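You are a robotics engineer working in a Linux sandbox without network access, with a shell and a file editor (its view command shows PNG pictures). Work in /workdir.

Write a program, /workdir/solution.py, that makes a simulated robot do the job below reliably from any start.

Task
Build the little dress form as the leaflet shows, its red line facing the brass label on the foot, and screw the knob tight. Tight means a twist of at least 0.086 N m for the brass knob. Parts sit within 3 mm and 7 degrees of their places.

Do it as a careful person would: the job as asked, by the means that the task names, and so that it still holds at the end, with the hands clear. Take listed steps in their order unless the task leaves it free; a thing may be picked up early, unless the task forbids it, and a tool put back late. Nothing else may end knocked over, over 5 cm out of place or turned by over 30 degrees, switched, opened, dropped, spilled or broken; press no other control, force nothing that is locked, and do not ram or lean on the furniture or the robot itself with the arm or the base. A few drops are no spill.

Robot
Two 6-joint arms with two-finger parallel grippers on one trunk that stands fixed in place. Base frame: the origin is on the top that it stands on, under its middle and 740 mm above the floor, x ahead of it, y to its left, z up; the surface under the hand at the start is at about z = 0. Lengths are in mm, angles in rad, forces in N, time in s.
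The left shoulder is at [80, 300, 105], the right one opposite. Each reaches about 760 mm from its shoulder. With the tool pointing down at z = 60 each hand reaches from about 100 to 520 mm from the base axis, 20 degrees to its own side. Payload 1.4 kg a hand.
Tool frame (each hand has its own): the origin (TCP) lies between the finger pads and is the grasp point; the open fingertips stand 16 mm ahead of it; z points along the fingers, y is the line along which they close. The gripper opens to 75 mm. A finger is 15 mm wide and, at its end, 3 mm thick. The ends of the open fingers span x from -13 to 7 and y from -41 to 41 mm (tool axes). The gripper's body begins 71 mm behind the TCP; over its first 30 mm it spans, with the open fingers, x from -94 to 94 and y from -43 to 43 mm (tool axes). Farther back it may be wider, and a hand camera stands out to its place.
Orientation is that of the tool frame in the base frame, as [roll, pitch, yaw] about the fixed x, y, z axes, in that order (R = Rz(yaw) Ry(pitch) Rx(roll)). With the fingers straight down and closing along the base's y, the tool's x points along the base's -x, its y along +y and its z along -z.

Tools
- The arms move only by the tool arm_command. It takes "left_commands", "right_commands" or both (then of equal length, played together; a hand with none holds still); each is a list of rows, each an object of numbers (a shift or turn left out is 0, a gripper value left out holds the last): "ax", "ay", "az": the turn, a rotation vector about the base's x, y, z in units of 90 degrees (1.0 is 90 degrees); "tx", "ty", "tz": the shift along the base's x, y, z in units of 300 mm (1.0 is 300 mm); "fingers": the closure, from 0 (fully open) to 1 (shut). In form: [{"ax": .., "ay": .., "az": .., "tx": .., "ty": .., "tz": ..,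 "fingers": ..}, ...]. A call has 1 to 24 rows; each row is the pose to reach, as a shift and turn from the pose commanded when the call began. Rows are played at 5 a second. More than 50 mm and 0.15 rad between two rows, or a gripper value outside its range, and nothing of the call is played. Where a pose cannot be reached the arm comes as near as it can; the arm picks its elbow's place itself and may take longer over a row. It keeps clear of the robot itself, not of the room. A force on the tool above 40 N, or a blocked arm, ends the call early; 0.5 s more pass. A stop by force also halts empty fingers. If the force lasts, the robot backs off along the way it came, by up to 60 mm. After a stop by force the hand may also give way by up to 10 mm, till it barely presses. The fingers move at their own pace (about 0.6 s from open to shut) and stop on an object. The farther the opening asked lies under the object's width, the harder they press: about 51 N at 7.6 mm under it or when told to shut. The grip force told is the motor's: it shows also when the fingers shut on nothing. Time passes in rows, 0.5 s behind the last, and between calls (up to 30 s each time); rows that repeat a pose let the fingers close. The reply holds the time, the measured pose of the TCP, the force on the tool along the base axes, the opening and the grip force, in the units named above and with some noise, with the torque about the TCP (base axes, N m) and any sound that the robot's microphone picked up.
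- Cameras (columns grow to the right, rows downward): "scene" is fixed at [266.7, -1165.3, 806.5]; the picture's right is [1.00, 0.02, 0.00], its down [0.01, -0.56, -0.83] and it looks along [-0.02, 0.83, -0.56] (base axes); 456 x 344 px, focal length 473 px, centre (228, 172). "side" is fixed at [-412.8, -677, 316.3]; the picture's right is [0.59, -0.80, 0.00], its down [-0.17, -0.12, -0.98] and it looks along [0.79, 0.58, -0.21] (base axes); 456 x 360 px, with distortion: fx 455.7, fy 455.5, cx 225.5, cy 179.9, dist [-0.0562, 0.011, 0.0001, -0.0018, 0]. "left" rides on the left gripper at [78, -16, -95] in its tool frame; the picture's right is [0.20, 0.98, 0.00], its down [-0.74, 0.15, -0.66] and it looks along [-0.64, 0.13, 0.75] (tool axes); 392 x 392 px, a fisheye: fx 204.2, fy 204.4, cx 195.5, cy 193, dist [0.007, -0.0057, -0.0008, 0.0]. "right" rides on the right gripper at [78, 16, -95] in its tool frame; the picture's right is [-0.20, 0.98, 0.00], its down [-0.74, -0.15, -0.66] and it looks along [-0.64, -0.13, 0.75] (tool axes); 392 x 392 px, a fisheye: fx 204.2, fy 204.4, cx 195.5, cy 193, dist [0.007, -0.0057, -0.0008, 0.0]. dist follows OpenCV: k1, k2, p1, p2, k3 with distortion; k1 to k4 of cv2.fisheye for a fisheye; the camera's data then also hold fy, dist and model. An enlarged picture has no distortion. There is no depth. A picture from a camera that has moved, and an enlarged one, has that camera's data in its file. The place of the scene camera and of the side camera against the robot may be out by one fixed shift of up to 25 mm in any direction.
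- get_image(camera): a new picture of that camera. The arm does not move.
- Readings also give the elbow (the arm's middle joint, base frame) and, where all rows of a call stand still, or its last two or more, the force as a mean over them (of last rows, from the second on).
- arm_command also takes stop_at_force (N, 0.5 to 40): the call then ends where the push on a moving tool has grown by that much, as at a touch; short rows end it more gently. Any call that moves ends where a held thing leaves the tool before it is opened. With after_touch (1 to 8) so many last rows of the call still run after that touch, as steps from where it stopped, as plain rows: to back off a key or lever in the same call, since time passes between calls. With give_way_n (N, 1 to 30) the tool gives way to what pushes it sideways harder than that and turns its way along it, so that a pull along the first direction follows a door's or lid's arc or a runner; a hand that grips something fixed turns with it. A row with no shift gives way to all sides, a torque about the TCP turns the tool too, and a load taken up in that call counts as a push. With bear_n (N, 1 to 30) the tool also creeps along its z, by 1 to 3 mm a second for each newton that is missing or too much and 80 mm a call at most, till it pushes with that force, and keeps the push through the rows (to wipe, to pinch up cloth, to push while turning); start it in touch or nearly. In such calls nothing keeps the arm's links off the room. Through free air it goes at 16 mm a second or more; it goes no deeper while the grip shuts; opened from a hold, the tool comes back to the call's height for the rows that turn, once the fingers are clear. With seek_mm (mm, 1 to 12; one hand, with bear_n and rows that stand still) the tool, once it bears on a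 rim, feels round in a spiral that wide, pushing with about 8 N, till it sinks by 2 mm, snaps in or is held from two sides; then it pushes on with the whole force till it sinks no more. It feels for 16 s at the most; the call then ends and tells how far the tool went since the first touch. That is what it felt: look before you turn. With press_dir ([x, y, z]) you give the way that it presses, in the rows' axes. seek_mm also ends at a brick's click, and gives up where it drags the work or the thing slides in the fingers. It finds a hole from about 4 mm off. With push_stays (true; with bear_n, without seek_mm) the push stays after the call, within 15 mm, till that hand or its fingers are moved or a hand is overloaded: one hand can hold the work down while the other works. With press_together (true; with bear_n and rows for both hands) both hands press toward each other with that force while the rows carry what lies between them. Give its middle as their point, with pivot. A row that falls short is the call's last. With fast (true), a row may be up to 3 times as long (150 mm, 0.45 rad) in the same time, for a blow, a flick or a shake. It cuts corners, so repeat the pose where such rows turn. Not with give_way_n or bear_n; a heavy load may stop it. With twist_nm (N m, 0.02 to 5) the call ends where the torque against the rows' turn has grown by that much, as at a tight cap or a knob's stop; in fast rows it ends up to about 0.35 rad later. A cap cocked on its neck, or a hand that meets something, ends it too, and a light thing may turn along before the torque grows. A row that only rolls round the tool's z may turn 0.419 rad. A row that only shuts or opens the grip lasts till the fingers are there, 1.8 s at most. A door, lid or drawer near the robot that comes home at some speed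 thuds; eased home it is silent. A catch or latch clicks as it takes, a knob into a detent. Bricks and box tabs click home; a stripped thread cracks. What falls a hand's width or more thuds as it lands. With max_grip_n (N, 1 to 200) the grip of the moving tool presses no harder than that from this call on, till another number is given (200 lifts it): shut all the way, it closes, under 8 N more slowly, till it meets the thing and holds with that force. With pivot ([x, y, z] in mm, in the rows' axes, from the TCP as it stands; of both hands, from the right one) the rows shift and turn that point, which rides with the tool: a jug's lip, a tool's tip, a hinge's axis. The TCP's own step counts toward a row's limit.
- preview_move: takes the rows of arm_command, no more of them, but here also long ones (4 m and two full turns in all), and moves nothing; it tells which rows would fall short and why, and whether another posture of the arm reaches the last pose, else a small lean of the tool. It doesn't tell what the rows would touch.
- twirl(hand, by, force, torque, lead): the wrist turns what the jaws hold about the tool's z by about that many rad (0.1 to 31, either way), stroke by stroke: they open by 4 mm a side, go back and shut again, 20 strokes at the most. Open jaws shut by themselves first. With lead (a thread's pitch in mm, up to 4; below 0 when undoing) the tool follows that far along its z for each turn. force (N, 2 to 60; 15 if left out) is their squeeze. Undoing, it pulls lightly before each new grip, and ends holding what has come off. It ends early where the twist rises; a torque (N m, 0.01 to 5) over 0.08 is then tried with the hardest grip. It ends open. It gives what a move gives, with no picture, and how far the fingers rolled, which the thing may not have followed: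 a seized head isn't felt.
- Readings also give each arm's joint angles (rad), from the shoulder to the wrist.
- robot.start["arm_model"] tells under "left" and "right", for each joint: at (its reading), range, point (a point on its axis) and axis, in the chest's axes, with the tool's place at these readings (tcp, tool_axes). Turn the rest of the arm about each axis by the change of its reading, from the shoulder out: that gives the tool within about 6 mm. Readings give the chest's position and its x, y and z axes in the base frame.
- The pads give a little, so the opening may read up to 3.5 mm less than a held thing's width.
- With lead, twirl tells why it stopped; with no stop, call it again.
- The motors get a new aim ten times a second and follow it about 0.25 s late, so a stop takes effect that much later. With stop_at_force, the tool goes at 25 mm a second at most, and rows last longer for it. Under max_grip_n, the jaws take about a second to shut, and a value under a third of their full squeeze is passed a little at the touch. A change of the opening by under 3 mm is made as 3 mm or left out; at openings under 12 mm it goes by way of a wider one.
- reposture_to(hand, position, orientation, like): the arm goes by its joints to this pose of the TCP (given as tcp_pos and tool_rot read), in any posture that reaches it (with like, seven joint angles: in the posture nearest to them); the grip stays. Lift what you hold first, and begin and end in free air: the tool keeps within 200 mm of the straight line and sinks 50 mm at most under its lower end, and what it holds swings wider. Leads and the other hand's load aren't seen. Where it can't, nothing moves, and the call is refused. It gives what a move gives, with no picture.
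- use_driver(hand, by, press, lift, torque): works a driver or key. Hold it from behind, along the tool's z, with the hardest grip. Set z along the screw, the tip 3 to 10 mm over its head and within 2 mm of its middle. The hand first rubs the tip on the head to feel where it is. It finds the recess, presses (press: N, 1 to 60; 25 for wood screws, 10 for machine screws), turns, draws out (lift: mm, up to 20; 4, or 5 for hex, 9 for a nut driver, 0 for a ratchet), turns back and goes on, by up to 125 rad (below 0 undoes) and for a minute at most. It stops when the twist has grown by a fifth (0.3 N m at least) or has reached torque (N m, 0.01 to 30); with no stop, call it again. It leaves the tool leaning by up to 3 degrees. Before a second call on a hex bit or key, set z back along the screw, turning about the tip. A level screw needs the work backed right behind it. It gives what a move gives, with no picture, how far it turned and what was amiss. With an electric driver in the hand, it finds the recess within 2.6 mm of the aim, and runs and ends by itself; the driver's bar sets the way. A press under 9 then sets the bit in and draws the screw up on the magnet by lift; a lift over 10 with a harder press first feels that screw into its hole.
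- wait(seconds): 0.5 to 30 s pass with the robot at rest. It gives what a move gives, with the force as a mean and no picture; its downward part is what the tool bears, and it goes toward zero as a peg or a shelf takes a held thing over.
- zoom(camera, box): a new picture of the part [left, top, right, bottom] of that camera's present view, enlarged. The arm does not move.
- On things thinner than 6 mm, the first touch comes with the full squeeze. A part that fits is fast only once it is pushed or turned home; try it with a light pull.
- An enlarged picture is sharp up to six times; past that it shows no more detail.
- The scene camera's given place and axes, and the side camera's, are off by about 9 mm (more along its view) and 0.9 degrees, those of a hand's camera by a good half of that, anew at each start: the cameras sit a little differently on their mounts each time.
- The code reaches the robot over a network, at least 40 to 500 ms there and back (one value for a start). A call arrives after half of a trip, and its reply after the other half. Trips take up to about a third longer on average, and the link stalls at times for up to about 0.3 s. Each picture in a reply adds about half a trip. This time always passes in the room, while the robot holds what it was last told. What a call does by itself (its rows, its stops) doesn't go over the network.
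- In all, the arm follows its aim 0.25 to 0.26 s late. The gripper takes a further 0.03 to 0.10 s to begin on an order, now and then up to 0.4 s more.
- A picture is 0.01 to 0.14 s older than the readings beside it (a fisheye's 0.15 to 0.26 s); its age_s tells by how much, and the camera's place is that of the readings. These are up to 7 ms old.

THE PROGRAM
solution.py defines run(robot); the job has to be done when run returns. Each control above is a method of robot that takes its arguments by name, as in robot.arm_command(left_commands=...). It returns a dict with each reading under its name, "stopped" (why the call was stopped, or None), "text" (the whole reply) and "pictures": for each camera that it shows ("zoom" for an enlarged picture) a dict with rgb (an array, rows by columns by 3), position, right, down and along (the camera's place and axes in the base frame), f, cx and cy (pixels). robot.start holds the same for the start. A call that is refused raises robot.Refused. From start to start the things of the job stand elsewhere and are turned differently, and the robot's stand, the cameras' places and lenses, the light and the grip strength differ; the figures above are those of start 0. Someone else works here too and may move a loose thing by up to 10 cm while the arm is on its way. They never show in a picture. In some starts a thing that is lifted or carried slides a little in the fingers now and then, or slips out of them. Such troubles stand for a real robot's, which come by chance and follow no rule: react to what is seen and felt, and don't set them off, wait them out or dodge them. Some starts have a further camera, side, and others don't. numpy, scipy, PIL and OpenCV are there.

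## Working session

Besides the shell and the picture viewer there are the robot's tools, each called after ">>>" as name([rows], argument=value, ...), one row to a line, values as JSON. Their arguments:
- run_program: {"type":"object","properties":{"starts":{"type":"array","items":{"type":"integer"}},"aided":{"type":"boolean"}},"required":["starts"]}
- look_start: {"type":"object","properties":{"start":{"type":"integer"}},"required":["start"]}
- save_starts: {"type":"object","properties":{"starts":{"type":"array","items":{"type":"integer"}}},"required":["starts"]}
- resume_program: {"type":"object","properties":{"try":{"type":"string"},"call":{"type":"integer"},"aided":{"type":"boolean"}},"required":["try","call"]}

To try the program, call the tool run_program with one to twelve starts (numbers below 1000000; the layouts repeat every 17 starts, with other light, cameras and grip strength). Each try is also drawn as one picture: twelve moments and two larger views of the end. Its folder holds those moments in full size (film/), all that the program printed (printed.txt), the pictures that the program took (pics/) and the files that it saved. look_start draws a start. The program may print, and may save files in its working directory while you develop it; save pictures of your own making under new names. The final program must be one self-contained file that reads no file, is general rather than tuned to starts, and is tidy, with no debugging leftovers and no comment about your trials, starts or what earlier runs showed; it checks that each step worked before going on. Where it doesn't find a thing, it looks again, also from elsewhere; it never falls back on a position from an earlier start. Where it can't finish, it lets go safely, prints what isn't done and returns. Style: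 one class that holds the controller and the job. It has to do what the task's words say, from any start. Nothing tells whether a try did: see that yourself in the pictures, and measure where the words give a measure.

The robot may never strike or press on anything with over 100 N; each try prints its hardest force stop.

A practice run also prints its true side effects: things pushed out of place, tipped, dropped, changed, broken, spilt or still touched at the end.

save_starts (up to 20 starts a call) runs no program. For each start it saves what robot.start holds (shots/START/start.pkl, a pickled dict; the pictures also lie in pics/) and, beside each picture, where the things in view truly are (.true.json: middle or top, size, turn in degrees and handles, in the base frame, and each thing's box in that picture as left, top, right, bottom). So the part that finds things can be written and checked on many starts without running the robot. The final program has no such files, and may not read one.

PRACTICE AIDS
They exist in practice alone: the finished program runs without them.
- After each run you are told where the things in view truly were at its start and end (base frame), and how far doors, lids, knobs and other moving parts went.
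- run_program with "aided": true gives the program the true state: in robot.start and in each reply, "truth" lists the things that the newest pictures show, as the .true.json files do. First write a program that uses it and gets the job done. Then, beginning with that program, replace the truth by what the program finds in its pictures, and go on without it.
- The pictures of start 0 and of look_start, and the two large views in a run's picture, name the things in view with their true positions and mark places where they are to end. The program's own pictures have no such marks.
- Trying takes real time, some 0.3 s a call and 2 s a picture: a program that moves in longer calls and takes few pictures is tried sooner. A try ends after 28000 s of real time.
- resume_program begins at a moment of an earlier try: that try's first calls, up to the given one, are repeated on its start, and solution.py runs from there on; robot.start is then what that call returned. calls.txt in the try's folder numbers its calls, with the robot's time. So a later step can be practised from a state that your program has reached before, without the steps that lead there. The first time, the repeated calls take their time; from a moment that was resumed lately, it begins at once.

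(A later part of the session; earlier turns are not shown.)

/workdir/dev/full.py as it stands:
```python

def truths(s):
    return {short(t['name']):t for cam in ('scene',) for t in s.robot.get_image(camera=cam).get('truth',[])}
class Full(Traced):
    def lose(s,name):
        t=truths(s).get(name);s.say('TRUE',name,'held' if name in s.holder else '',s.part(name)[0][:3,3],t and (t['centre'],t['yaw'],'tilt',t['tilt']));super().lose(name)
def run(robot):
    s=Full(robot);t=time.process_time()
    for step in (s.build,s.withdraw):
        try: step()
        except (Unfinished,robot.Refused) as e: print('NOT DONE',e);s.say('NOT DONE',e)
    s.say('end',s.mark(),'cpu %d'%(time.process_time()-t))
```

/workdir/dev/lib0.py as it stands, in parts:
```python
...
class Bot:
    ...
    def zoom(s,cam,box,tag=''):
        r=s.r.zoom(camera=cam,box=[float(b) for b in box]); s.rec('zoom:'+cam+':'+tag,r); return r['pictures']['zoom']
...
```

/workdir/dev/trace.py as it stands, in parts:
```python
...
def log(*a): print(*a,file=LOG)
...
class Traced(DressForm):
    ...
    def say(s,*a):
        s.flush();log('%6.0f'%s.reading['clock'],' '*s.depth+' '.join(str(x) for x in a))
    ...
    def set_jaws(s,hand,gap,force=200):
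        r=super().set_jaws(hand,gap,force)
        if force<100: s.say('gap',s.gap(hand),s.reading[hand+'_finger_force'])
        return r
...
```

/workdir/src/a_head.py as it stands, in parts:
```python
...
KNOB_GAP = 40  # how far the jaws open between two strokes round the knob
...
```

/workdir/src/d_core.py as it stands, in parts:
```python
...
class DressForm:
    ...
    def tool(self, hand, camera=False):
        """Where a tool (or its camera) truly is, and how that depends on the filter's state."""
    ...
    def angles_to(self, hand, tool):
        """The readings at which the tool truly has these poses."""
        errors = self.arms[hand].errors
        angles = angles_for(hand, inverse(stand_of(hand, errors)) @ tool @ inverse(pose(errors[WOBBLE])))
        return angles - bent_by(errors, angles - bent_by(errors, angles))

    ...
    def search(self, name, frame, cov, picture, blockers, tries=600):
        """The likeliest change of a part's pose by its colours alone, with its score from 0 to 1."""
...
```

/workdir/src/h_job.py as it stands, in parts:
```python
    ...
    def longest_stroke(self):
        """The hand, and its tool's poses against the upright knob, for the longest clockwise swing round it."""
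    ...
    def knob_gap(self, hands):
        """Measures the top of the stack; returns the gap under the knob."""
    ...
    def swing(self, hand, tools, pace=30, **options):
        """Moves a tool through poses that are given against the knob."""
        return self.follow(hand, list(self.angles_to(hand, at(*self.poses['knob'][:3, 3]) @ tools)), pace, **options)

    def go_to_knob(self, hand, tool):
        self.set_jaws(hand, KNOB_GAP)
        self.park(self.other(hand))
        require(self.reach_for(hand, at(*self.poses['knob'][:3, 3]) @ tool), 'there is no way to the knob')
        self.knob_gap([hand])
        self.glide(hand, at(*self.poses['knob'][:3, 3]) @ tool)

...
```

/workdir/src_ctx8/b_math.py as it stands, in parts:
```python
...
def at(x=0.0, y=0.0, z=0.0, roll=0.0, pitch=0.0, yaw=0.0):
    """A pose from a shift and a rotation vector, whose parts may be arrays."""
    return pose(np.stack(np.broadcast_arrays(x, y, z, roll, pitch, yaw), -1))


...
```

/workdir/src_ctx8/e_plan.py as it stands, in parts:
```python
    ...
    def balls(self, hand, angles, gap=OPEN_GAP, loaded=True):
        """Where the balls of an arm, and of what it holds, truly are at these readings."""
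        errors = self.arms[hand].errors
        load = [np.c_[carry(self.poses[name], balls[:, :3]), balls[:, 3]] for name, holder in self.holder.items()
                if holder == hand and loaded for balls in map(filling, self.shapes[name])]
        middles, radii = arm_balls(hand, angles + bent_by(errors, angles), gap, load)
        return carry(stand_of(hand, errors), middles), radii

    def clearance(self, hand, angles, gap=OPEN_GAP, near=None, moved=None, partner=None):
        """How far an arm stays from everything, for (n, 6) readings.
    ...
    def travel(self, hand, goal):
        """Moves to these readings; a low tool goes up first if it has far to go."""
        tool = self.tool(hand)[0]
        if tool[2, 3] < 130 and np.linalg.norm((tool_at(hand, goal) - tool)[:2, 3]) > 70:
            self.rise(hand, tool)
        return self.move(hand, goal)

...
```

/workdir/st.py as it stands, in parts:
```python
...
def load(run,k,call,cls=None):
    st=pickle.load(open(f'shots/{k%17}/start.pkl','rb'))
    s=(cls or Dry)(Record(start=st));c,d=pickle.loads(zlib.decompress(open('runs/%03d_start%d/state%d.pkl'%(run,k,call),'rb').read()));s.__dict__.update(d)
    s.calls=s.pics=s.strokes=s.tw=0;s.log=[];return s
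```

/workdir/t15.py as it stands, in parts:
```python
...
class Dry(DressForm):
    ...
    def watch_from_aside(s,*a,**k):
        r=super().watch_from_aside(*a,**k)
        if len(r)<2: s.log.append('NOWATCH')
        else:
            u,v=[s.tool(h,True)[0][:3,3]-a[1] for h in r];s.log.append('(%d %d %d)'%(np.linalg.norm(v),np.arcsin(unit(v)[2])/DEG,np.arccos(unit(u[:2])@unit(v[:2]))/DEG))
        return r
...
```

```bash
cd /workdir && sed -n '/screw right/,$p' runs/052_start64/log.txt | grep -v ' gap 2' | cut -c1-190 | tail -52;  W=150 ./lg 52 61 'TRUE|plan|lose|SOUND|NOT'
```

```text
  1534  swing True [-0.03, -0.06, 0.05] [-0.2, -4.4, 0.7] #961
        p277 r disc 0.99 neck 1.00 knob 0.99
        p278 l disc 0.96 neck 1.00 knob 0.96
  1541  knob_gap 0.83 [294.97 239.6  282.37] 2
  1550  swing True [-0.04, -0.02, 0.05] [-0.1, -4.0, -1.6] #968
        p279 r disc 1.00 neck 1.00 knob 0.98
        p280 l disc 0.98 neck 0.97 knob 0.95
  1558  knob_gap 0.56 [295.04 239.57 282.12] 2
  1568  swing True [-0.04, -0.03, 0.02] [0.3, -3.2, -0.5] #975
        p281 r disc 0.99 neck 1.00 knob 0.96
        p282 l disc 0.99 neck 0.94 knob 0.96
  1575  knob_gap 0.23 [295.1  239.52 281.76] 2
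  1585  STOPPED stopped in row 21 (right hand): the torque grew by the amount asked; the commanded pose is now the measured one
  1586  swing False [-0.05, -0.05, 0.16] [-0.1, 0.6, -0.4] #983
        p283 r disc 0.99 neck 1.00 knob 0.98
        p284 l disc 1.00 neck 1.00 knob 0.94
  1594  knob_gap 0.13 [295.2  238.88 281.64] 2
  1603  STOPPED stopped in row 20 (right hand): the held thing left the tool; the commanded pose is now the measured one
  1604  swing False [-0.03, -0.02, 0.05] [-0.7, 0.2, -0.9] #992
  1610 straighten right #995
        p285 l foot 0.94
        p286 l !plat 0.49 seat 0.67 ~hip 0.74
        p287 l wais 0.61 !midr 0.40
        p288 l ~bust 0.74 ~shou 0.71
  1627  arrive left [-1.92 -3.91  7.2 ]
        p289 r foot 0.98
        p290 r !plat 0.58 ~seat 0.90 hip 0.95
        p291 r ~wais 0.88 ~midr 0.89
        p292 r ~bust 0.97 shou 0.70
        p293 l foot 0.93
        p294 l plat 0.59 seat 0.92 hip 0.94
        p295 l wais 0.97 midr 0.97
        p296 l bust 0.98 shou 0.80
        p297 r foot 0.98
        p298 r !plat 0.57 seat 0.95 hip 0.98
        p299 r wais 0.99 midr 0.99
        p300 r bust 0.91 shou 0.65
  1664  arrive right [-1.34  3.76  6.36]
        p301 l foot 0.96
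        p302 l !plat 0.65 seat 0.80 hip 0.83
        p303 l wais 0.92 midr 0.88
        p304 l bust 0.92 !shou 0.57
        p305 r foot 0.96
        p306 r !plat 0.61 seat 0.90 hip 0.97
        p307 r wais 0.98 midr 0.96
        p308 r bust 0.89 shou 0.65
  1688  inspect twists [ -4.2  -2.6  -4.8  -7.2  -9.4 -11.5 -12.9] [ 1.79 27.44] max 27.5 true [ 1.38 33.96] max 34.0 yaws [0, -2, -4, -6, -8, -10, -11]
        p309 r !disc 0.22 !neck 0.20 !knob 0.25
        p310 r !disc 0.21 !neck 0.19 !knob 0.27
        p311 r !disc 0.57 !neck 0.51 !knob 0.26
  1696  NOT DONE the knob is not seen on its stud
  1707  end #1050 cpu 128
   102 plan ring #58 [ 335.67 -182.4     0.01] right tilt 33 w 54 score 0.99 stack False
   132  TRUE foot  [135.5  125.79   0.01] ([157.0, 174.0, 42.0], -163.0, 'tilt', 0)
   132  lose foot #76
   187 plan ring #98 [ 335.15 -182.94    0.03] right tilt 33 w 54 score 0.99 stack False
   321 plan sleeve #183 [268.29  71.52  -0.01] right tilt 33 w 32 score 0.97 stack False
   466 plan plate #265 [375.91 -42.87  -0.06] right tilt 33 w 54 score 0.90 stack False
   582 plan seat #321 [239.4  578.12   0.01] left tilt 15 w 59 score 0.75 stack False
   622  TRUE seat held [157.76 168.65 121.12] ([255.0, 594.0, 18.0], -45.0, 'tilt', 0)
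   622  lose seat #342
   699 plan seat #376 [249.96 591.07   0.01] left tilt 15 w 59 score 0.76 stack False
   782 plan hip #419 [ 441.14 -159.81   -0.  ] right tilt 39 w 58 score 0.76 stack False
   812  SOUND heard: thud
   823  TRUE hip held [162.1  166.26 148.1 ] ([466.0, -152.0, 19.0], -74.0, 'tilt', 0)
   823  lose hip #440
   853 plan hip #449 [ 468.94 -154.13    0.27] right tilt 39 w 58 score 0.77 stack False
   958 plan waist #504 [272.3  265.96  -0.02] right tilt 45 w 52 score 0.53 stack False
  1047 plan waist #553 [271.65 265.56  -0.04] right tilt 45 w 52 score 0.55 stack False
  1118 plan waist #598 [330. -30.   0.] right tilt 39 w 22 score 0.66 stack False
  1498 plan midriff #825 [342.93 107.35   0.  ] right tilt 45 w 22 score 0.65 stack False
  1584 plan bust #868 [419.5  445.91  -0.02] left tilt 33 w 58 score 0.52 table [330. -90.]
  1633 plan bust #893 [330. -90.   0.] right tilt 51 w 22 score 0.64 stack False
  1714 plan shoulder #938 [186.35 -30.95  -0.01] right tilt 33 w 54 score 0.44 table [240.   0.]
  1770 plan shoulder #965 [240.   0.   0.] right tilt 51 w 6 score 0.53 stack False
  1829 plan neck #1000 [425.9  112.9   -0.01] left tilt 48 w 29 score 0.36 stack False
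  1908 plan disc #1042 [160.47 251.3    0.02] None None None
  1908 NOT DONE neither hand can bring the disc to the stack
```

```bash
cd /workdir && for d in runs/04[5-9]_* runs/05*; do [ -f $d/log.txt ] && { echo -n "${d#runs/} "; sed -n '/ screw /,$p' $d/log.txt | grep -E 'STOPPED|swing False|knob_gap|  gap ' | grep -B2 -A1 STOPPED | sed -E 's/.*stopped in row ([0-9]+).*: the (torque|held|force|push).*/r\1\2/; s/.*swing False \[[^,]*, [^,]*, ([^]]*)\].*/T\1;/; s/.*knob_gap ([^ ]*).*/g\1/; s/.* gap ([0-9.]+) .*/j\1/' | grep -v '^--' | head -16 | tr '\n' ' '; echo; }; done | cut -c1-170
```

```text
045_start28 
045_start32 
045_start33 
045_start40 
046_start40 
047_start33 
048_start41 g0.26 j21.1 r13torque T0.14; g0.16 j27.7 r4torque T0.09; 
048_start42 g0.35 j21.3 r5torque T0.1; 
048_start43 g5.17 j21.1 r4torque T-0.01; g4.31 j21.1 r4torque T0.01; g0.09 j20.8 r14torque T0.06; g-0.01 j20.5 r13torque T0.23; 
048_start44 g-0.36 j21.3 r5torque T0.1; 
048_start45 g-0.18 j21.1 r4torque T0.09; 
048_start46 g0.29 j21.0 r4torque T0.07; 
048_start47 
048_start48 j21.1 g-0.09 r1held j21.2 g-0.31 j21.1 r10torque T0.14; 
048_start49 
048_start50 g0.07 j21.0 r7torque T0.09; g0.06 j21.0 r7torque T0.07; 
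048_start51 g0.39 j21.1 r8torque T0.16; 
048_start52 g-0.09 j20.9 r5torque T0.07; g-0.03 j21.3 r5torque T0.11; g-0.04 j20.9 r8torque T0.17; g-0.12 j21.3 r7torque T0.18; 
049_start41 
050_start47 
051_start47 
052_start53 g4.79 j20.7 r4torque T0.02; g0.05 j20.7 r20torque T0.14; 
052_start54 g5.42 j21.1 r17torque T0.03; g3.46 j19.7 r17torque T0.17; g2.04 j20.7 r17torque T0.02; g1.46 j21.0 r17torque T0.17; 
052_start55 g5.86 j21.1 r4torque T0.0; 
052_start56 g0.29 j21.3 r10torque T0.17; 
052_start57 
052_start58 g0.21 j21.1 r14torque T0.12; g0.17 j21.1 r7torque T0.05; 
052_start59 g0.22 j21.1 r12torque T0.16; g0.29 j27.7 r21torque T0.27; 
052_start60 g0.37 j20.9 r11torque T0.08; g0.26 j21.1 r6torque T0.11; 
052_start61 
052_start62 g0.12 j21.1 r10torque T0.08; 
052_start63 g-1.72 j21.2 r12torque T0.13; 
052_start64 g0.23 j21.4 r21torque T0.16; g0.13 j21.1 r20held T0.05; 
```

```bash
cd /workdir && for d in runs/048_* runs/052*; do [ -f $d/log.txt ] && { echo -n "${d#runs/} "; sed -n '/ screw /,/straighten/p' $d/log.txt | grep -E 'STOPPED|swing |knob_gap|  gap ' | sed -E 's/.*stopped in row ([0-9]+).*: the (torque|held|force|push).*/r\1\2/; s/.*swing [A-Za-z]* \[[^,]*, [^,]*, ([^]]*)\].*/T\1;/; s/.*knob_gap ([^ ]*).*/g\1/; s/.* gap ([0-9.]+) .*/j\1/' | tr '\n' ' ' | rev | cut -d';' -f1-5 | rev; }; done | cut -c1-170; grep -h -m3 -A3 'twist_nm' runs/052_start64/calls.txt | head; tail -5 runs/052_start64/printed.txt
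```

```text
048_start41 048_start42 048_start43 048_start44 048_start45 048_start46 048_start47 048_start48 048_start49 048_start50 048_start51 048_start52 052_start53 052_start54 05
NOT DONE the knob is not seen on its studbash: rev: command not found
bash: rev: command not found
bash: rev: command not found
bash: rev: command not found
bash: rev: command not found
bash: rev: command not found
bash: rev: command not found
bash: rev: command not found
bash: rev: command not found
bash: rev: command not found
bash: rev: command not found
bash: rev: command not found
bash: rev: command not found
bash: rev: command not found
bash: rev: command not found
bash: rev: command not found
bash: rev: command not found
bash: rev: command not found
bash: rev: command not found
bash: rev: command not found
bash: rev: command not found
bash: rev: command not found
bash: rev: command not found
bash: rev: command not found
bash: rev: command not found
bash: rev: command not found
bash: rev: command not found
bash: rev: command not found
bash: rev: command not found
bash: rev: command not found
bash: rev: command not found
bash: rev: command not found
bash: rev: command not found
bash: rev: command not found
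bash: rev: command not found
bash: rev: command not found
bash: rev: command not found
bash: rev: command not found
bash: rev: command not found
bash: rev: command not found
bash: rev: command not found
bash: rev: command not found
bash: rev: command not found
bash: rev: command not found
bash: rev: command not found
bash: rev: command not found
bash: rev: command not found
bash: rev: command not found
```

```bash
cd /workdir && cat > t26.py <<'E'
import sys,glob,re
n=int(sys.argv[1])
for r in sys.argv[2:]:
  for d in sorted(glob.glob('runs/%03d_*'%int(r))):
    try: L=open(d+'/log.txt').read().split('\n')
    except: continue
    on=False;o=[];cur=''
    for l in L:
        if ' screw ' in l: on=True
        if not on: continue
        m=re.search(r'knob_gap (\S+)',l)
        if m: cur='g%.1f'%float(m[1])
        m=re.search(r'  gap (\S+)',l)
        if m and abs(float(m[1])-21)>1: cur+=' J'+m[1]
        m=re.search(r'stopped in row (\d+).*?: (?:the )?(\w+)',l)
        if m: cur+=' r%s%s'%(m[1],m[2][0])
        m=re.search(r'swing \w+ \[[^,]*, [^,]*, ([^]]*)\]',l)
        if m: o.append(cur+' T'+m[1]);cur=''
    print(d[5:].replace('start',''),len(o),' | '.join(o[-n:]))
E
python t26.py 4 41 42 43 44 48 52
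```

```text
041_22 0 
042_0 0 
043_31 0 
044_31 0 
048_41 25 g0.8 T0.06 | g0.5 T0.08 | g0.3 r13t T0.14 | g0.2 J27.7 r4t T0.09
048_42 25 g1.2 T0.06 | g0.9 T0.06 | g0.3 T0.33 | g0.3 r5t T0.1
048_43 28 g0.9 T0.07 | g0.6 T0.04 | g0.1 r14t T0.06 | g-0.0 r13t T0.23
048_44 27 g0.4 T0.06 | g-0.1 T0.06 | g-0.1 T0.22 | g-0.4 r5t T0.1
048_45 26 g0.6 T0.08 | g0.2 T0.05 | g-0.1 T0.27 | g-0.2 r4t T0.09
048_46 25 g0.6 T0.05 | g0.4 T0.02 | g0.2 T0.24 | g0.3 r4t T0.07
048_47 0 
048_48 27 g0.4 T0.03 | g-0.1 r1h T0.13 | g-0.3 r10t T0.14 | g-0.5 T0.2
048_49 25 g1.1 T0.01 | g0.7 T0.05 | g0.5 T0.33 | g0.5 T0.29
048_50 27 g0.6 T0.01 | g0.1 T0.11 | g0.1 r7t T0.09 | g0.1 r7t T0.07
048_51 26 g1.2 T0.01 | g1.0 T0.03 | g0.6 T0.32 | g0.4 r8t T0.16
048_52 32 g-0.0 r5t T0.11 | g-0.1 T0.17 | g-0.0 r8t T0.17 | g-0.1 r7t T0.18
052_53 27 g0.5 T0.04 | g0.3 T0.09 | g0.1 r20t T0.14 | g-0.0 T0.26
052_54 17 g1.3 r19t T0.08 | g1.1 r19t T0.08 | g1.0 r19t T0.14 | g0.8 r19t T0.07
052_55 27 g-0.2 T0.05 | g-0.5 T0.06 | g-0.6 T0.26 | g-0.3 T0.29
052_56 27 g0.9 T0.05 | g0.7 T0.09 | g0.4 T0.32 | g0.3 r10t T0.17
052_57 0 
052_58 25 g0.8 T0.04 | g0.6 T0.03 | g0.2 r14t T0.12 | g0.2 r7t T0.05
052_59 25 g1.0 T0.03 | g0.7 T0.06 | g0.2 r12t T0.16 | g0.3 J27.7 r21t T0.27
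052_60 25 g1.2 T0.07 | g0.7 T0.11 | g0.4 r11t T0.08 | g0.3 r6t T0.11
052_61 0 
052_62 25 g0.7 T0.05 | g0.3 T0.06 | g0.1 r10t T0.08 | g0.0 T0.23
052_63 25 g-0.5 T0.03 | g-1.6 T0.07 | g-1.7 r12t T0.13 | g-2.3 T0.26
052_64 26 g0.8 T0.05 | g0.6 T0.02 | g0.2 r21t T0.16 | g0.1 r20h T0.05
```

```bash
cd /workdir && cat st.py; cat > t27.py <<'E'
import sys,glob,re,pickle,zlib,numpy as np
from types import SimpleNamespace
for r in sys.argv[1:]:
  for d in sorted(glob.glob('runs/%03d_*'%int(r))):
    try: T=open(d+'/log.txt').read()
    except: continue
    m=re.search(r' screw \w+ #(\d+)',T);e=re.search(r' end #(\d+)',T)
    if not(m and e): continue
    P=[pickle.loads(zlib.decompress(open(d+'/state%s.pkl'%x[1],'rb').read()))[1]['poses']['foot'] for x in(m,e)]
    D=np.linalg.inv(P[0])@P[1]
    print(d[5:],np.round(D[:2,3],1),'%.1f'%np.degrees(np.arctan2(D[1,0],D[0,0])))
    for l in re.findall(r'inspect (.*)',T): print('     ',l[:170])
E
python t27.py 48 52
```

```text
import zlib
exec(open('t15.py').read().replace("if __name__=='__main__'","if 0"))
def load(run,k,call,cls=None):
    st=pickle.load(open(f'shots/{k%17}/start.pkl','rb'))
    s=(cls or Dry)(Record(start=st));c,d=pickle.loads(zlib.decompress(open('runs/%03d_start%d/state%d.pkl'%(run,k,call),'rb').read()));s.__dict__.update(d)
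    s.calls=s.pics=s.strokes=s.tw=0;s.log=[];return s
048_start41 [-0.1  0.4] -0.5
048_start42 [ 0.8 -0.1] -0.2
048_start43 [1.2 1.2] -0.6
048_start44 [ 0.1 -0.9] 1.3
048_start45 [-0.8 -0.2] -0.4
048_start46 [-0.6  1.3] -0.3
048_start48 [0.4 0. ] -0.5
048_start49 [ 1.9 -0.1] -0.2
048_start50 [1.2 0.6] -0.6
048_start51 [-0.1  0.7] 0.6
048_start52 [2.  1.2] 1.5
052_start53 [-0.1  0.4] 0.0
      twists [ -5.   -7.5 -10.  -12.5 -15.  -17.2 -18.9] [ 0.09 -0.22] max 0.7 true [-0.81  0.18] max 1.0 yaws [-5, -7, -9, -12, -14, -16, -18]
052_start54 [-0.2 -0.3] -0.1
      twists [ 0.1 -1.4 -2.  -3.6 -7.3 -9.3 -8.3] [-0.86  2.28] max 2.4 true [-1.55  0.74] max 1.7 yaws [0, -2, -3, -5, -7, -9, -9]
      twists [ 1.7 -0.3 -1.2 -1.8 -0.7 -4.8 -3.7] [-4.59 -0.38] max 4.6 true [-1.66  0.76] max 1.8 yaws [-1, -2, -3, -5, -7, -7, -6]
      twists [-1.3 -3.  -0.6 -4.1 -3.5 -3.7 -2.1] [-0.37  1.17] max 4.4 true [-1.73  0.76] max 1.9 yaws [0, -2, -3, -5, -6, -5, -4]
      twists [ -0.3  -2.   -3.7 -17.    1.1   3.3   2.2] [-3.63  2.53] max 4.9 true [-1.97  0.77] max 2.1 yaws [2, 0, -1, 0, 2, 4, 3]
      twists [ 0.1 -0.9 -0.8 -2.7  2.9  4.2  2.1] [0.26 2.5 ] max 2.5 true [-1.07  0.27] max 1.6 yaws [1, -1, -1, -1, 1, 4, 2]
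      twists [-0.4 -0.8  0.7  1.4  4.3  2.2  0.9] [3.25 4.7 ] max 5.8 true [-1.    0.27] max 1.6 yaws [0, -2, -3, -2, -1, 1, 0]
      twists [-2.3 -2.5 -1.8 -1.3 -0.5 -2.  -2.2] [ 1.73 -0.04] max 1.7 true [-1.43 -0.6 ] max 1.6 yaws [-1, -3, -3, -4, -3, -2, -2]
052_start55 [-1.   1.8] -2.7
      twists [ -4.4  -6.7  -9.4 -11.7 -13.6 -16.3 -18.7] [ 0.36 -0.14] max 0.4 true [ 0.07 -0.02] max 0.7 yaws [-5, -7, -10, -12, -15, -17, -19]
      twists [-1.  -0.7 -3.  -1.   0.9  1.1  0.2] [-2.07 -1.2 ] max 2.4 true [-1.8  -0.58] max 1.9 yaws [-2, -2, -4, -2, -1, 0, -1]
      twists [ 1.1  0.9 -1.   1.   2.1  1.5  0.2] [-1.96 -0.61] max 2.2 true [-1.51  0.38] max 1.8 yaws [0, 0, -2, -1, 0, 0, -1]
      twists [ 0.2 -0.1 -2.1 -0.1  0.1  0.5  0.6] [-2.78 -1.  ] max 3.0 true [-2.75 -0.28] max 2.8 yaws [-1, -1, -3, -2, -1, -1, -1]
      twists [-0.3 -0.9 -2.5 -1.2  0.2 -1.2 -0.2] [-1.45 -0.49] max 2.0 true [-0.55  0.09] max 1.8 yaws [-1, -2, -3, -3, -2, -3, -1]
052_start56 [-0.2 -0.7] 0.4
      twists [ -3.8  -6.3  -8.8 -11.2 -13.4 -15.7 -17.7] [-0.17 -0.74] max 1.2 true [-0.77  0.46] max 1.0 yaws [-4, -7, -9, -12, -14, -16, -18]
      twists [-0.7 -1.4 -3.5 -3.2 -2.  -0.1 -0.3] [-0.84 -1.12] max 2.0 true [-0.67 -0.13] max 1.4 yaws [-1, -1, -4, -3, -2, 0, 0]
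      twists [-0.3  0.1 -2.  -1.3  1.   1.2  1.6] [-0.06 -0.79] max 1.1 true [-0.01  0.59] max 0.8 yaws [-1, 0, -2, -1, 1, 1, 1]
052_start58 [0.4 1.2] -0.5
      twists [ 0.4 -1.8 -4.5 -5.4 -7.9 -8.8 -9.5] [-0.74  0.51] max 1.4 true [-0.58 -0.07] max 1.2 yaws [1, -1, -4, -6, -9, -9, -9]
      twists [ 0.5 -0.4 -2.9 -2.4 -1.4 -0.2  0.7] [-0.37  0.55] max 1.2 true [0.07 0.  ] max 1.0 yaws [0, -1, -3, -3, -1, -1, 1]
052_start59 [ 2.6 13.7] -2.1
052_start60 [-0.5  0. ] 0.2
      twists [  1.7  -0.1  -2.9  -5.   -6.9  -9.5 -11.4] [-0.03 -1.21] max 1.2 true [ 0.24 -0.04] max 0.3 yaws [1, -1, -3, -6, -8, -10, -12]
      twists [-1.5 -3.5 -5.6 -5.3 -4.9 -4.  -3.1] [0.31 0.52] max 0.7 true [0.02 1.  ] max 1.3 yaws [-1, -4, -6, -6, -5, -4, -3]
      twists [ -2.4  -3.3  -5.7  -5.7  -6.7  -8.5 -10.7] [-0.37 -0.13] max 0.9 true [0.29 0.97] max 1.1 yaws [-3, -4, -6, -6, -8, -9, -11]
      twists [ 0.7 -0.4 -2.8 -3.  -3.5 -3.9 -4.3] [0.03 0.93] max 0.9 true [1.17 1.91] max 2.2 yaws [0, -1, -3, -3, -5, -5, -5]
052_start62 [ 0.6 -0.6] 0.2
      twists [ -4.7  -6.3  -8.6 -10.7 -13.4 -15.2 -17. ] [0.44 0.27] max 0.6 true [-0.38  0.86] max 1.1 yaws [-3, -6, -8, -10, -12, -14, -16]
      twists [ 0.1  0.8 -1.3  1.  -0.  -0.8  0.3] [-0.22 -1.22] max 1.2 true [ 0.17 -0.99] max 1.5 yaws [1, 1, -1, 1, 0, 0, 1]
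052_start63 [-0.5 -0.8] -0.2
      twists [ -3.2  -4.8  -7.1  -9.2 -10.5 -13.4 -15.7] [-1.22  0.63] max 1.4 true [ 0.07 -0.26] max 0.9 yaws [-4, -6, -8, -11, -13, -15, -17]
      twists [6.  2.7 1.1 1.7 1.9 1.6 0.2] [-0.44  0.13] max 1.6 true [ 0.92 -0.05] max 0.9 yaws [3, 2, 0, 0, 0, 0, -1]
      twists [ 0.7  0.4 -1.4 -0.5  0.3  0.5 -0.5] [0.92 1.16] max 1.7 true [2.33 0.07] max 2.3 yaws [0, -1, -3, -2, -1, -1, -1]
052_start64 [ 0.1 -1.7] 0.6
      twists [ -4.2  -2.6  -4.8  -7.2  -9.4 -11.5 -12.9] [ 1.79 27.44] max 27.5 true [ 1.38 33.96] max 34.0 yaws [0, -2, -4, -6, -8, -10, -11]
```

```bash
cd /workdir && cat > dev/x1.py <<'E'
def run(robot):
    s=Full(robot)
    hand,tools=s.longest_stroke();s.say(hand,len(tools))
    knob=at(*s.poses['knob'][:3,3]);middle=len(tools)//2
    s.go_to_knob(hand,tools[middle]);s.say(s.angles_to(hand,knob@tools[::3]))
    hands=s.watch_from_aside(hand,knob[:3,3],s.angles_to(hand,knob@tools[::3]));reached=middle
    for k in range(3):
        s.swing(hand,tools[reached::-1],45);s.knob_gap(hands);s.swing(hand,tools[:1],4)
        s.say('miss',(s.tool(hand)[0]-at(*s.poses['knob'][:3,3])@tools[0])[:3,3])
        s.set_jaws(hand,0,30)
        for i in range(2,len(tools),2):
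            r=s.swing(hand,tools[i-1:i+1],learn=0,rest=2)
            s.say(i,r,s.reading[hand+'_wrist_torque'],s.reading[hand+'_contact_force'],(s.tool(hand)[0]-at(*s.poses['knob'][:3,3])@tools[i])[:3,3],s.arms[hand].angles)
            if not r: print(s.reading['text'][:700])
        reached=i;s.set_jaws(hand,KNOB_GAP)
    print(s.reading['text'])
E
./mkr 52 54 908 dev/tools.py dev/trace.py dev/full.py dev/x1.py
```

```text
(no output)
```

>>> resume_program(try="052_start54", call=908, aided=true)

```text
start 54: the program crashed; ended at 1602 s after 56 calls; force stops 0; side effects: none; picture: runs/053_start54/film.png
truly, at the start (base frame, mm): iron foot middle [221.0, 195.0, 42.0], turned -150.0 degrees; felt ring middle [489.0, 79.0, 9.0], turned -88.0 degrees; turned sleeve middle [468.0, 207.0, 18.0], turned 9.0 degrees; oval plate middle [223.0, 24.0, 11.0], turned 8.0 degrees; seat section middle [257.0, 469.0, 18.0], turned 86.0 degrees; hip section middle [421.0, -103.0, 19.0], turned -77.0 degrees; waist section middle [398.0, 93.0, 18.0], turned -102.0 degrees; midriff section middle [161.0, -173.0, 18.0], turned -85.0 degrees; bust section middle [379.0, 211.0, 20.0], turned -117.0 degrees; shoulder section middle [280.0, -279.0, 36.0], turned 5.0 degrees; neck section middle [552.0, 155.0, 9.0], turned 63.0 degrees; neck disc middle [305.0, 336.0, 5.0], turned -30.0 degrees; brass knob middle [308.0, 18.0, 11.0], turned 32.0 degrees; leaflet middle [665.0, 429.0, 133.0], turned -90.0 degrees; figure card middle [652.0, -71.0, 120.0], turned -96.0 degrees
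truly, at the end (base frame, mm): iron foot middle [221.0, 195.0, 42.0], turned -150.0 degrees; felt ring middle [221.0, 194.0, 29.0], turned -69.0 degrees; turned sleeve middle [222.0, 195.0, 56.0], turned 10.0 degrees; oval plate middle [221.0, 195.0, 85.0], turned 28.0 degrees; seat section middle [222.0, 194.0, 104.0], turned -153.0 degrees; hip section middle [223.0, 193.0, 131.0], turned -153.0 degrees; waist section middle [222.0, 194.0, 158.0], turned -155.0 degrees; midriff section middle [222.0, 196.0, 184.0], turned -157.0 degrees; bust section middle [221.0, 198.0, 212.0], turned -159.0 degrees; shoulder section middle [222.0, 197.0, 258.0], turned -159.0 degrees; neck section middle [223.0, 195.0, 262.0], turned 38.0 degrees; neck disc middle [223.0, 195.0, 276.0], turned -90.0 degrees; brass knob middle [223.0, 195.0, 301.0], turned 84.0 degrees
clock: 1535.8
left_tcp_pos: [238.1, 335.2, 283.5]
left_tool_rot: [-2.089, 0.747, -2.0]
left_contact_force: [4.8, 1.0, 0.9]
left_wrist_torque: [0.57, -0.29, 0.04]
left_finger_gap: 42.8
left_finger_force: 0.0
left_joint angles: [-1.108, -0.84, 0.0, 2.04, 1.152, 0.541, 0.049]
left_elbow: [-19.0, 142.0, 280.9]
right_tcp_pos: [228.6, 176.3, 316.1]
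right_tool_rot: [1.361, 1.443, 2.005]
right_contact_force: [0.5, -4.2, -1.4]
right_wrist_torque: [0.26, 0.07, 0.66]
right_finger_gap: 21.1
right_finger_force: 27.2
right_joint angles: [1.47, 0.105, 0.0, 1.766, -0.339, 2.396, 0.096]
right_elbow: [64.9, -253.1, 368.1]
the left forearm leant on something, up to 10 N
chest position: [-0.1, 0.2, 104.9]
chest
clock: 1593.5
left_tcp_pos: [237.8, 334.7, 282.4]
left_tool_rot: [-2.087, 0.747, -1.999]
left_contact_force: [5.1, 1.4, -1.1]
left_wrist_torque: [0.62, -0.29, 0.01]
left_finger_gap: 42.8
left_finger_force: 0.1
left_joint angles: [-1.11, -0.843, 0.0, 2.046, 1.154, 0.539, 0.047]
left_elbow: [-19.1, 141.0, 280.9]
right_tcp_pos: [237.4, 168.0, 312.1]
right_tool_rot: [1.422, 1.459, 1.988]
right_contact_force: [-0.4, -3.8, -1.2]
right_wrist_torque: [0.28, -0.14, 0.61]
right_finger_gap: 0.0
right_finger_force: 30.3
right_joint angles: [1.468, 0.117, 0.0, 1.758, -0.33, 2.473, 0.089]
right_elbow: [65.0, -250.1, 366.9]
the left forearm leant on something, up to 8 N
chest position: [-0.1, 0.2, 104.9]
c
Traceback (most recent call last):
  File "solution.py", line 2135, in run
    s.swing(hand,tools[reached::-1],45);s.knob_gap(hands);s.swing(hand,tools[:1],4)
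                                        ~~~~~~~~~~^^^^^^^
  File "solution.py", line 2077, in g
    r=f(s,*a,**k);x=fmt(s,r,a,k)
  File "solution.py", line 1783, in knob_gap
    raise Unfinished('the knob is not seen on its stud')
<run_path>.Unfinished: the knob is not seen on its stud
```

```bash
cd /workdir && cut -c1-190 runs/053_start54/log.txt | head -60; ls runs/053_start54/film; grep -l 'leant' runs/*/printed.txt | head
```

```text
  1495 right 19
  1506 arrive right [ -0.45   1.81 -12.46]
       p247 r disc 0.99 neck 1.00 knob 1.00
  1506 knob_gap 5.43 [217.51 191.76 286.21] 1
  1508 [[ 0.95  0.28  1.59 -0.35  0.44  0.09]
 [ 1.01  0.14  1.76 -0.37  0.76  0.08]
 [ 1.11  0.04  1.87 -0.37  1.13  0.08]
 [ 1.23 -0.01  1.91 -0.37  1.51  0.08]
 [ 1.36  0.01  1.89 -0.36  1.91  0.08]
 [ 1.48  0.09  1.8  -0.35  2.28  0.08]
 [ 1.55  0.23  1.64 -0.31  2.62  0.09]]
  1512 arrive left [ 3.83 10.23  7.18]
       p248 r disc 0.99 neck 1.00 knob 0.98
       p249 l !disc 0.36 !neck 0.32 !knob 0.15
  1515 knob_gap 5.47 [218.24 192.72 286.18] 2
  1518 miss [-1.89  0.    3.12]
  1521 gap 21.1 27.0
  1523 2 True [-0.12, 0.13, 0.06] [1.1, 1.7, 1.7] [-0.31  0.63  1.93] [ 0.98  0.2   1.7  -0.39  0.63  0.08]
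  1524 4 True [-0.06, 0.1, 0.01] [1.4, 1.2, 1.9] [-0.48  1.4   2.27] [ 1.03  0.11  1.79 -0.39  0.86  0.08]
  1526 6 True [-0.07, 0.13, 0.04] [-0.3, 2.0, 2.1] [-0.16  2.52  2.33] [ 1.11  0.05  1.86 -0.39  1.11  0.07]
  1527 8 True [0.07, 0.06, 0.05] [1.2, 2.7, 0.5] [-0.54  2.73  2.4 ] [ 1.19  0.01  1.89 -0.38  1.36  0.07]
  1529 10 True [0.02, 0.1, 0.0] [-0.4, 2.1, 1.1] [-0.23  2.71  1.91] [ 1.28  0.    1.9  -0.37  1.63  0.07]
  1531 12 True [0.03, 0.04, 0.05] [-0.3, -1.7, -0.5] [-2.04  1.39  2.08] [ 1.36  0.01  1.88 -0.37  1.89  0.07]
  1532 14 True [0.04, -0.03, 0.03] [-0.6, -0.8, 0.3] [0.02 0.01 2.19] [ 1.44  0.06  1.84 -0.36  2.14  0.08]
  1534 16 True [0.52, 0.26, 1.37] [3.9, -12.3, -1.9] [ 15.22 -11.84   8.1 ] [ 1.47  0.11  1.77 -0.34  2.39  0.09]
  1535 OUT OF REACH
  1536 18 False [0.26, 0.07, 0.66] [0.5, -4.2, -1.4] [ 18.15 -14.64   8.43] [ 1.47  0.1   1.77 -0.34  2.4   0.1 ]
  1538 OUT OF REACH
       p250 r !disc 0.19 !neck 0.23 knob 0.71
       p251 l !disc 0.23 !neck 0.27 !knob 0.33
       p252 r !disc 0.62 ~neck 0.79 knob 0.75
       p253 l !disc 0.18 ?neck 0.21 !knob 0.10
       p254 r disc 0.99 neck 0.65 knob 0.82
       p255 l !disc 0.29 !neck 0.25 !knob 0.10
  1540 knob_gap 6.15 [232.06 181.03 286.39] 2
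  1575 miss [-1.44  2.09  1.24]
  1578 gap 0.0 30.8
  1580 2 True [-0.1, 0.03, 0.02] [1.6, 1.7, 1.1] [ 3.04  2.53 -5.81] [ 0.94  0.2   1.71 -0.37  0.6   0.08]
  1582 4 True [0.01, 0.03, 0.0] [0.9, 1.0, 0.6] [ 2.74  2.43 -5.13] [ 0.99  0.11  1.8  -0.36  0.83  0.07]
  1583 6 True [-0.02, -0.02, -0.01] [1.9, 1.9, 0.3] [ 2.52  1.96 -6.99] [ 1.05  0.04  1.88 -0.37  1.06  0.07]
  1585 8 True [0.03, 0.01, 0.04] [1.4, 1.6, 1.0] [ 3.11  2.2  -7.91] [ 1.13  0.    1.92 -0.37  1.32  0.07]
  1586 10 True [0.08, -0.01, 0.0] [1.7, 1.5, 1.1] [ 2.11  2.36 -7.3 ] [ 1.22 -0.02  1.93 -0.36  1.59  0.07]
  1588 12 True [0.03, 0.0, 0.03] [0.1, -1.3, -1.0] [ 0.76 -0.27 -2.84] [ 1.31 -0.01  1.92 -0.36  1.85  0.07]
  1590 14 True [-0.01, -0.03, 0.0] [-0.5, -2.2, -0.8] [-0.    0.13 -3.02] [ 1.4   0.03  1.87 -0.35  2.11  0.08]
  1591 16 True [0.13, -0.04, 0.35] [1.1, -4.9, -1.7] [ 4.83 -2.62 -0.55] [ 1.45  0.1   1.79 -0.33  2.36  0.08]
  1592 OUT OF REACH
  1594 18 False [0.28, -0.14, 0.61] [-0.4, -3.8, -1.2] [ 13.18 -11.36   4.6 ] [ 1.46  0.12  1.76 -0.33  2.47  0.09]
  1596 OUT OF REACH
       p256 r !disc 0.27 !neck 0.36 knob 0.67
       p257 l !disc 0.29 !neck 0.33 !knob 0.02
       p258 r !disc 0.19 ~neck 0.98 knob 0.68
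       p259 l !disc 0.29 !neck 0.33 !knob 0.00
00_0s.png
01_59s.png
02_101s.png
03_163s.png
04_252s.png
05_391s.png
06_541s.png
07_754s.png
08_931s.png
09_1150s.png
10_1344s.png
11_1602s.png
runs/053_start54/printed.txt
```

View /workdir/runs/053_start54/film.png

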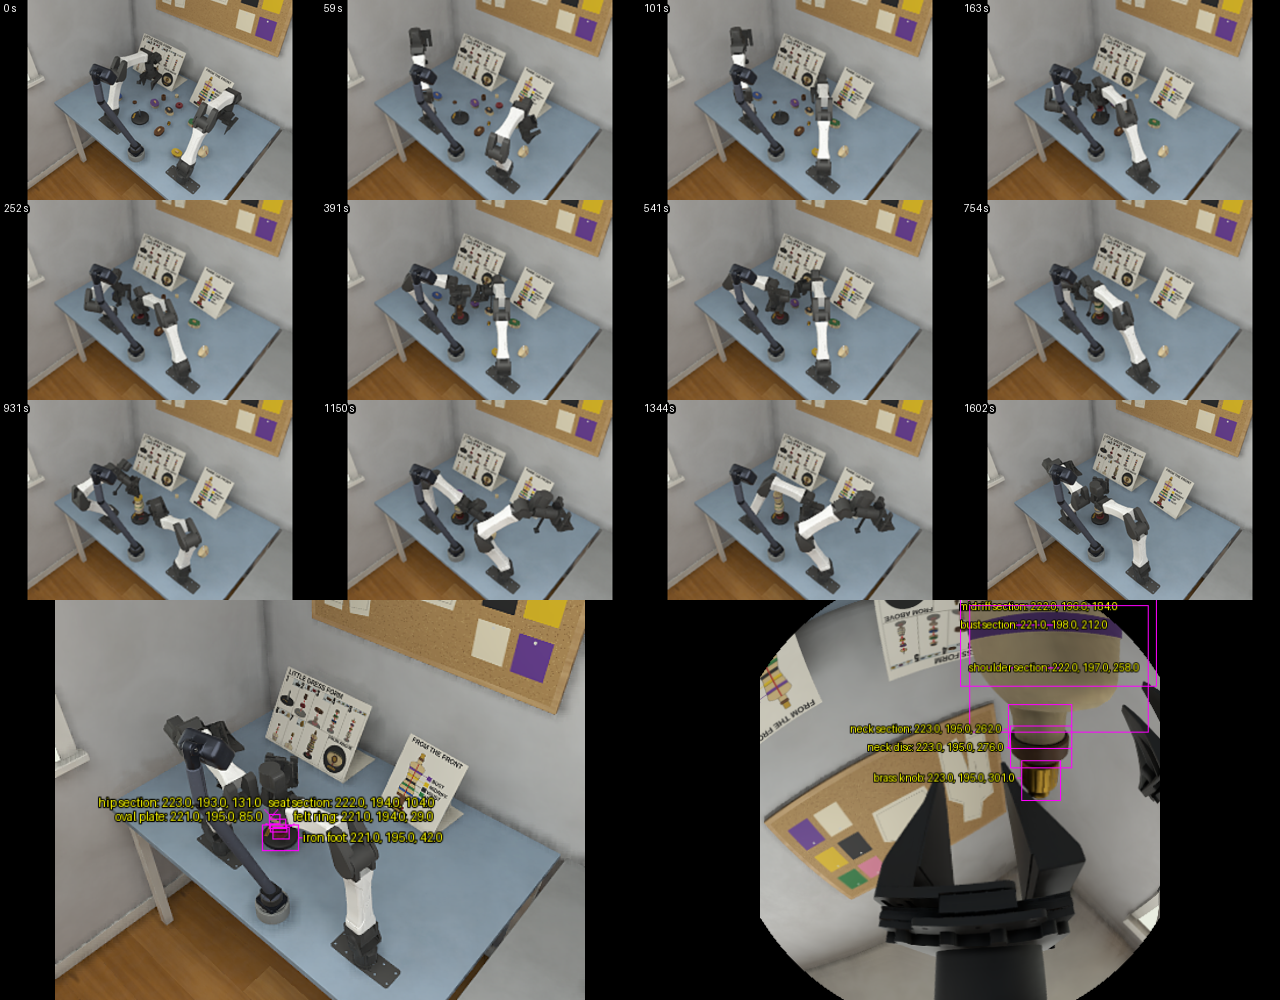

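```bash
cd /workdir && ./mk && cat > t28.py <<'E'
exec(open('st.py').read())
np.set_printoptions(precision=0,suppress=True,linewidth=150)
s=load(52,54,908)
R=np.array([1.47,0.105,1.766,-0.339,2.396,0.096]);L=np.array([-1.108,-0.84,2.04,1.152,0.541,0.049])
for R in (R,np.array([1.44,0.06,1.84,-0.36,2.14,0.08]),np.array([1.55,0.23,1.64,-0.31,2.62,0.09])):
    a,ra=s.balls('right',R);b,rb=s.balls('left',L)
    d=np.linalg.norm(a[:,None]-b,axis=-1)-ra[:,None]-rb
    for k in np.argsort(d.ravel())[:3]:
        i,j=divmod(k,len(b));print(i,j,'%.0f'%d[i,j],a[i],b[j])
    print(s.clearance('left',L[None],partner=R), s.clearance('right',R[None],partner=L))
print(b[:16],a[:16])
E
python t28.py
```

```text
41 16 85 [154. 183. 312.] [ 92. 280. 275.]
33 49 86 [213. 214. 310.] [208. 310. 326.]
37 54 87 [192. 203. 328.] [172. 309. 347.]
[75.] [-1.]
38 16 78 [155. 193. 300.] [ 92. 280. 275.]
41 16 79 [138. 178. 304.] [ 92. 280. 275.]
33 51 79 [189. 222. 301.] [191. 309. 335.]
[70.] [15.]
14 8 49 [ 66. 106. 379.] [-33. 175. 361.]
15 7 55 [ 76. 110. 339.] [-47. 145. 322.]
41 16 56 [141. 206. 301.] [ 92. 280. 275.]
[41.] [13.]
[[ 30. 297.  35.]
 [ 33. 305. 100.]
 [ 21. 280. 138.]
 [  4. 247. 171.]
 [-13. 213. 204.]
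 [-32. 176. 240.]
 [-51. 136. 279.]
 [-47. 145. 322.]
 [-33. 175. 361.]
 [-15. 212. 377.]
 [  3. 250. 394.]
 [ 21. 288. 411.]
 [ 38. 321. 426.]
 [ 58. 363. 421.]
 [ 74. 396. 412.]
 [ 73. 373. 377.]] [[  63. -302.   32.]
 [  63. -293.   97.]
 [  62. -271.  150.]
 [  62. -259.  199.]
 [  62. -247.  248.]
 [  61. -234.  301.]
 [  61. -220.  358.]
 [  61. -186.  385.]
 [  62. -136.  394.]
 [  63.  -93.  380.]
 [  64.  -50.  367.]
 [  65.   -7.  353.]
 [  66.   31.  341.]
 [  66.   71.  365.]
 [  66.  106.  379.]
 [  76.  110.  339.]]
```

View /workdir/runs/053_start54/film/11_1602s.png

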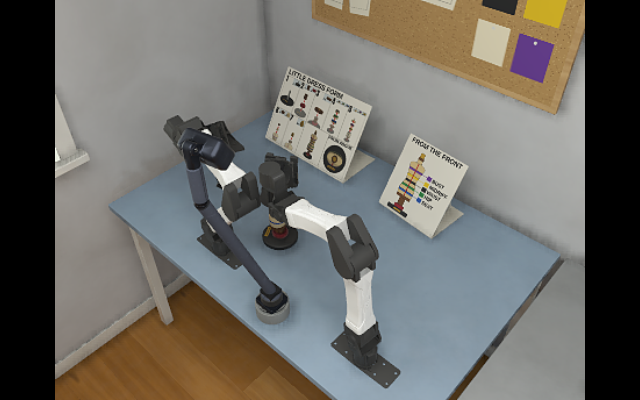

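```bash
cd /workdir && cat > dev/x2.py <<'E'
def run(robot):
    s=Full(robot)
    hand,tools=s.longest_stroke()
    knob=at(*s.poses['knob'][:3,3]);middle=len(tools)//2
    s.go_to_knob(hand,tools[middle])
    s.travel('left',np.array([-1.108,-0.84,2.04,1.152,0.541,0.049]))
    s.swing(hand,tools[middle:17],20)
    print(s.reading['text'][-500:])
    out={}
    for cam in ('scene','side'):
        try: r=robot.get_image(camera=cam)
        except robot.Refused: continue
        d=r['pictures'][cam];out[cam]=d
        v=np.array([60,160,330])-d['position'];u=np.array([v@d['right'],v@d['down']])/(v@d['along'])*d['f']+[d['cx'],d['cy']]
        out[cam+'z']=robot.zoom(camera=cam,box=[u[0]-90,u[1]-70,u[0]+90,u[1]+70])['pictures']['zoom']
    pickle.dump((out,{h:(a.angles,a.errors) for h,a in s.arms.items()},r.get('truth')),open('o.pkl','wb'))
E
./mkr 52 54 908 dev/tools.py dev/trace.py dev/full.py dev/x2.py
```

```text
(no output)
```

>>> resume_program(try="052_start54", call=908, aided=true)

```text
start 54: the program crashed; ended at 1517 s after 11 calls; force stops 0; side effects: form knob is still touched; picture: runs/054_start54/film.png
truly, at the start (base frame, mm): iron foot middle [221.0, 195.0, 42.0], turned -150.0 degrees; felt ring middle [489.0, 79.0, 9.0], turned -88.0 degrees; turned sleeve middle [468.0, 207.0, 18.0], turned 9.0 degrees; oval plate middle [223.0, 24.0, 11.0], turned 8.0 degrees; seat section middle [257.0, 469.0, 18.0], turned 86.0 degrees; hip section middle [421.0, -103.0, 19.0], turned -77.0 degrees; waist section middle [398.0, 93.0, 18.0], turned -102.0 degrees; midriff section middle [161.0, -173.0, 18.0], turned -85.0 degrees; bust section middle [379.0, 211.0, 20.0], turned -117.0 degrees; shoulder section middle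 [280.0, -279.0, 36.0], turned 5.0 degrees; neck section middle [552.0, 155.0, 9.0], turned 63.0 degrees; neck disc middle [305.0, 336.0, 5.0], turned -30.0 degrees; brass knob middle [308.0, 18.0, 11.0], turned 32.0 degrees; leaflet middle [665.0, 429.0, 133.0], turned -90.0 degrees; figure card middle [652.0, -71.0, 120.0], turned -96.0 degrees
truly, at the end (base frame, mm): iron foot middle [221.0, 195.0, 42.0], turned -150.0 degrees; felt ring middle [221.0, 194.0, 29.0], turned -69.0 degrees; turned sleeve middle [222.0, 195.0, 56.0], turned 10.0 degrees; oval plate middle [222.0, 195.0, 86.0], turned 30.0 degrees; seat section middle [224.0, 193.0, 105.0], turned -150.0 degrees; hip section middle [226.0, 191.0, 132.0], turned -150.0 degrees; waist section middle [227.0, 191.0, 159.0], turned -150.0 degrees; midriff section middle [228.0, 192.0, 185.0], turned -150.0 degrees; bust section middle [229.0, 192.0, 213.0], turned -150.0 degrees; shoulder section middle [231.0, 189.0, 259.0], turned -149.0 degrees; neck section middle [232.0, 187.0, 263.0], turned 49.0 degrees; neck disc middle [233.0, 186.0, 277.0], turned -75.0 degrees; brass knob middle [235.0, 185.0, 302.0], turned 162.0 degrees
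os: [226.5, 175.6, 317.6]
right_tool_rot: [1.339, 1.45, 2.007]
right_contact_force: [0.5, -3.0, -1.3]
right_wrist_torque: [0.02, -0.03, -0.02]
right_finger_gap: 39.8
right_finger_force: 0.0
right_joint angles: [1.468, 0.093, 0.0, 1.775, -0.337, 2.374, 0.089]
right_elbow: [65.1, -256.0, 367.9]
right joints allow a turn about the tool's z of: [1.92, 0.0]
the right wrist leant on something, up to 11 N
chest position: [-0.1, 0.2, 104.9]
chest axes: [[1.0, 0.0, 0.0], [0.0, 1.0, 0.0], [0.0, 0.0, 1.0]]
Traceback (most recent call last):
  File "solution.py", line 2142, in run
    out[cam+'z']=robot.zoom(camera=cam,box=[u[0]-90,u[1]-70,u[0]+90,u[1]+70])['pictures']['zoom']
                 ~~~~~~~~~~^^^^^^^^^^^^^^^^^^^^^^^^^^^^^^^^^^^^^^^^^^^^^^^^^^
Refused: -20.175264154238477 is not a number from 0 to 456
```

```bash
cd /workdir && sed -i 's/out\[cam+.z.\]=robot.zoom(camera=cam,box=.*/u=np.clip(u,[90,70],[360,270]);out[cam+"z"]=robot.zoom(camera=cam,box=[u[0]-90,u[1]-70,u[0]+90,u[1]+70])["pictures"]["zoom"]/' dev/x2.py && ./mkr 52 54 908 dev/tools.py dev/trace.py dev/full.py dev/x2.py; cat runs/054_start54/log.txt
```

```text
  1506 arrive right [ -0.15   1.49 -10.79]
       p247 r disc 1.00 neck 1.00 knob 0.98
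  1506 knob_gap 5.44 [217.37 191.78 286.18] 1
```

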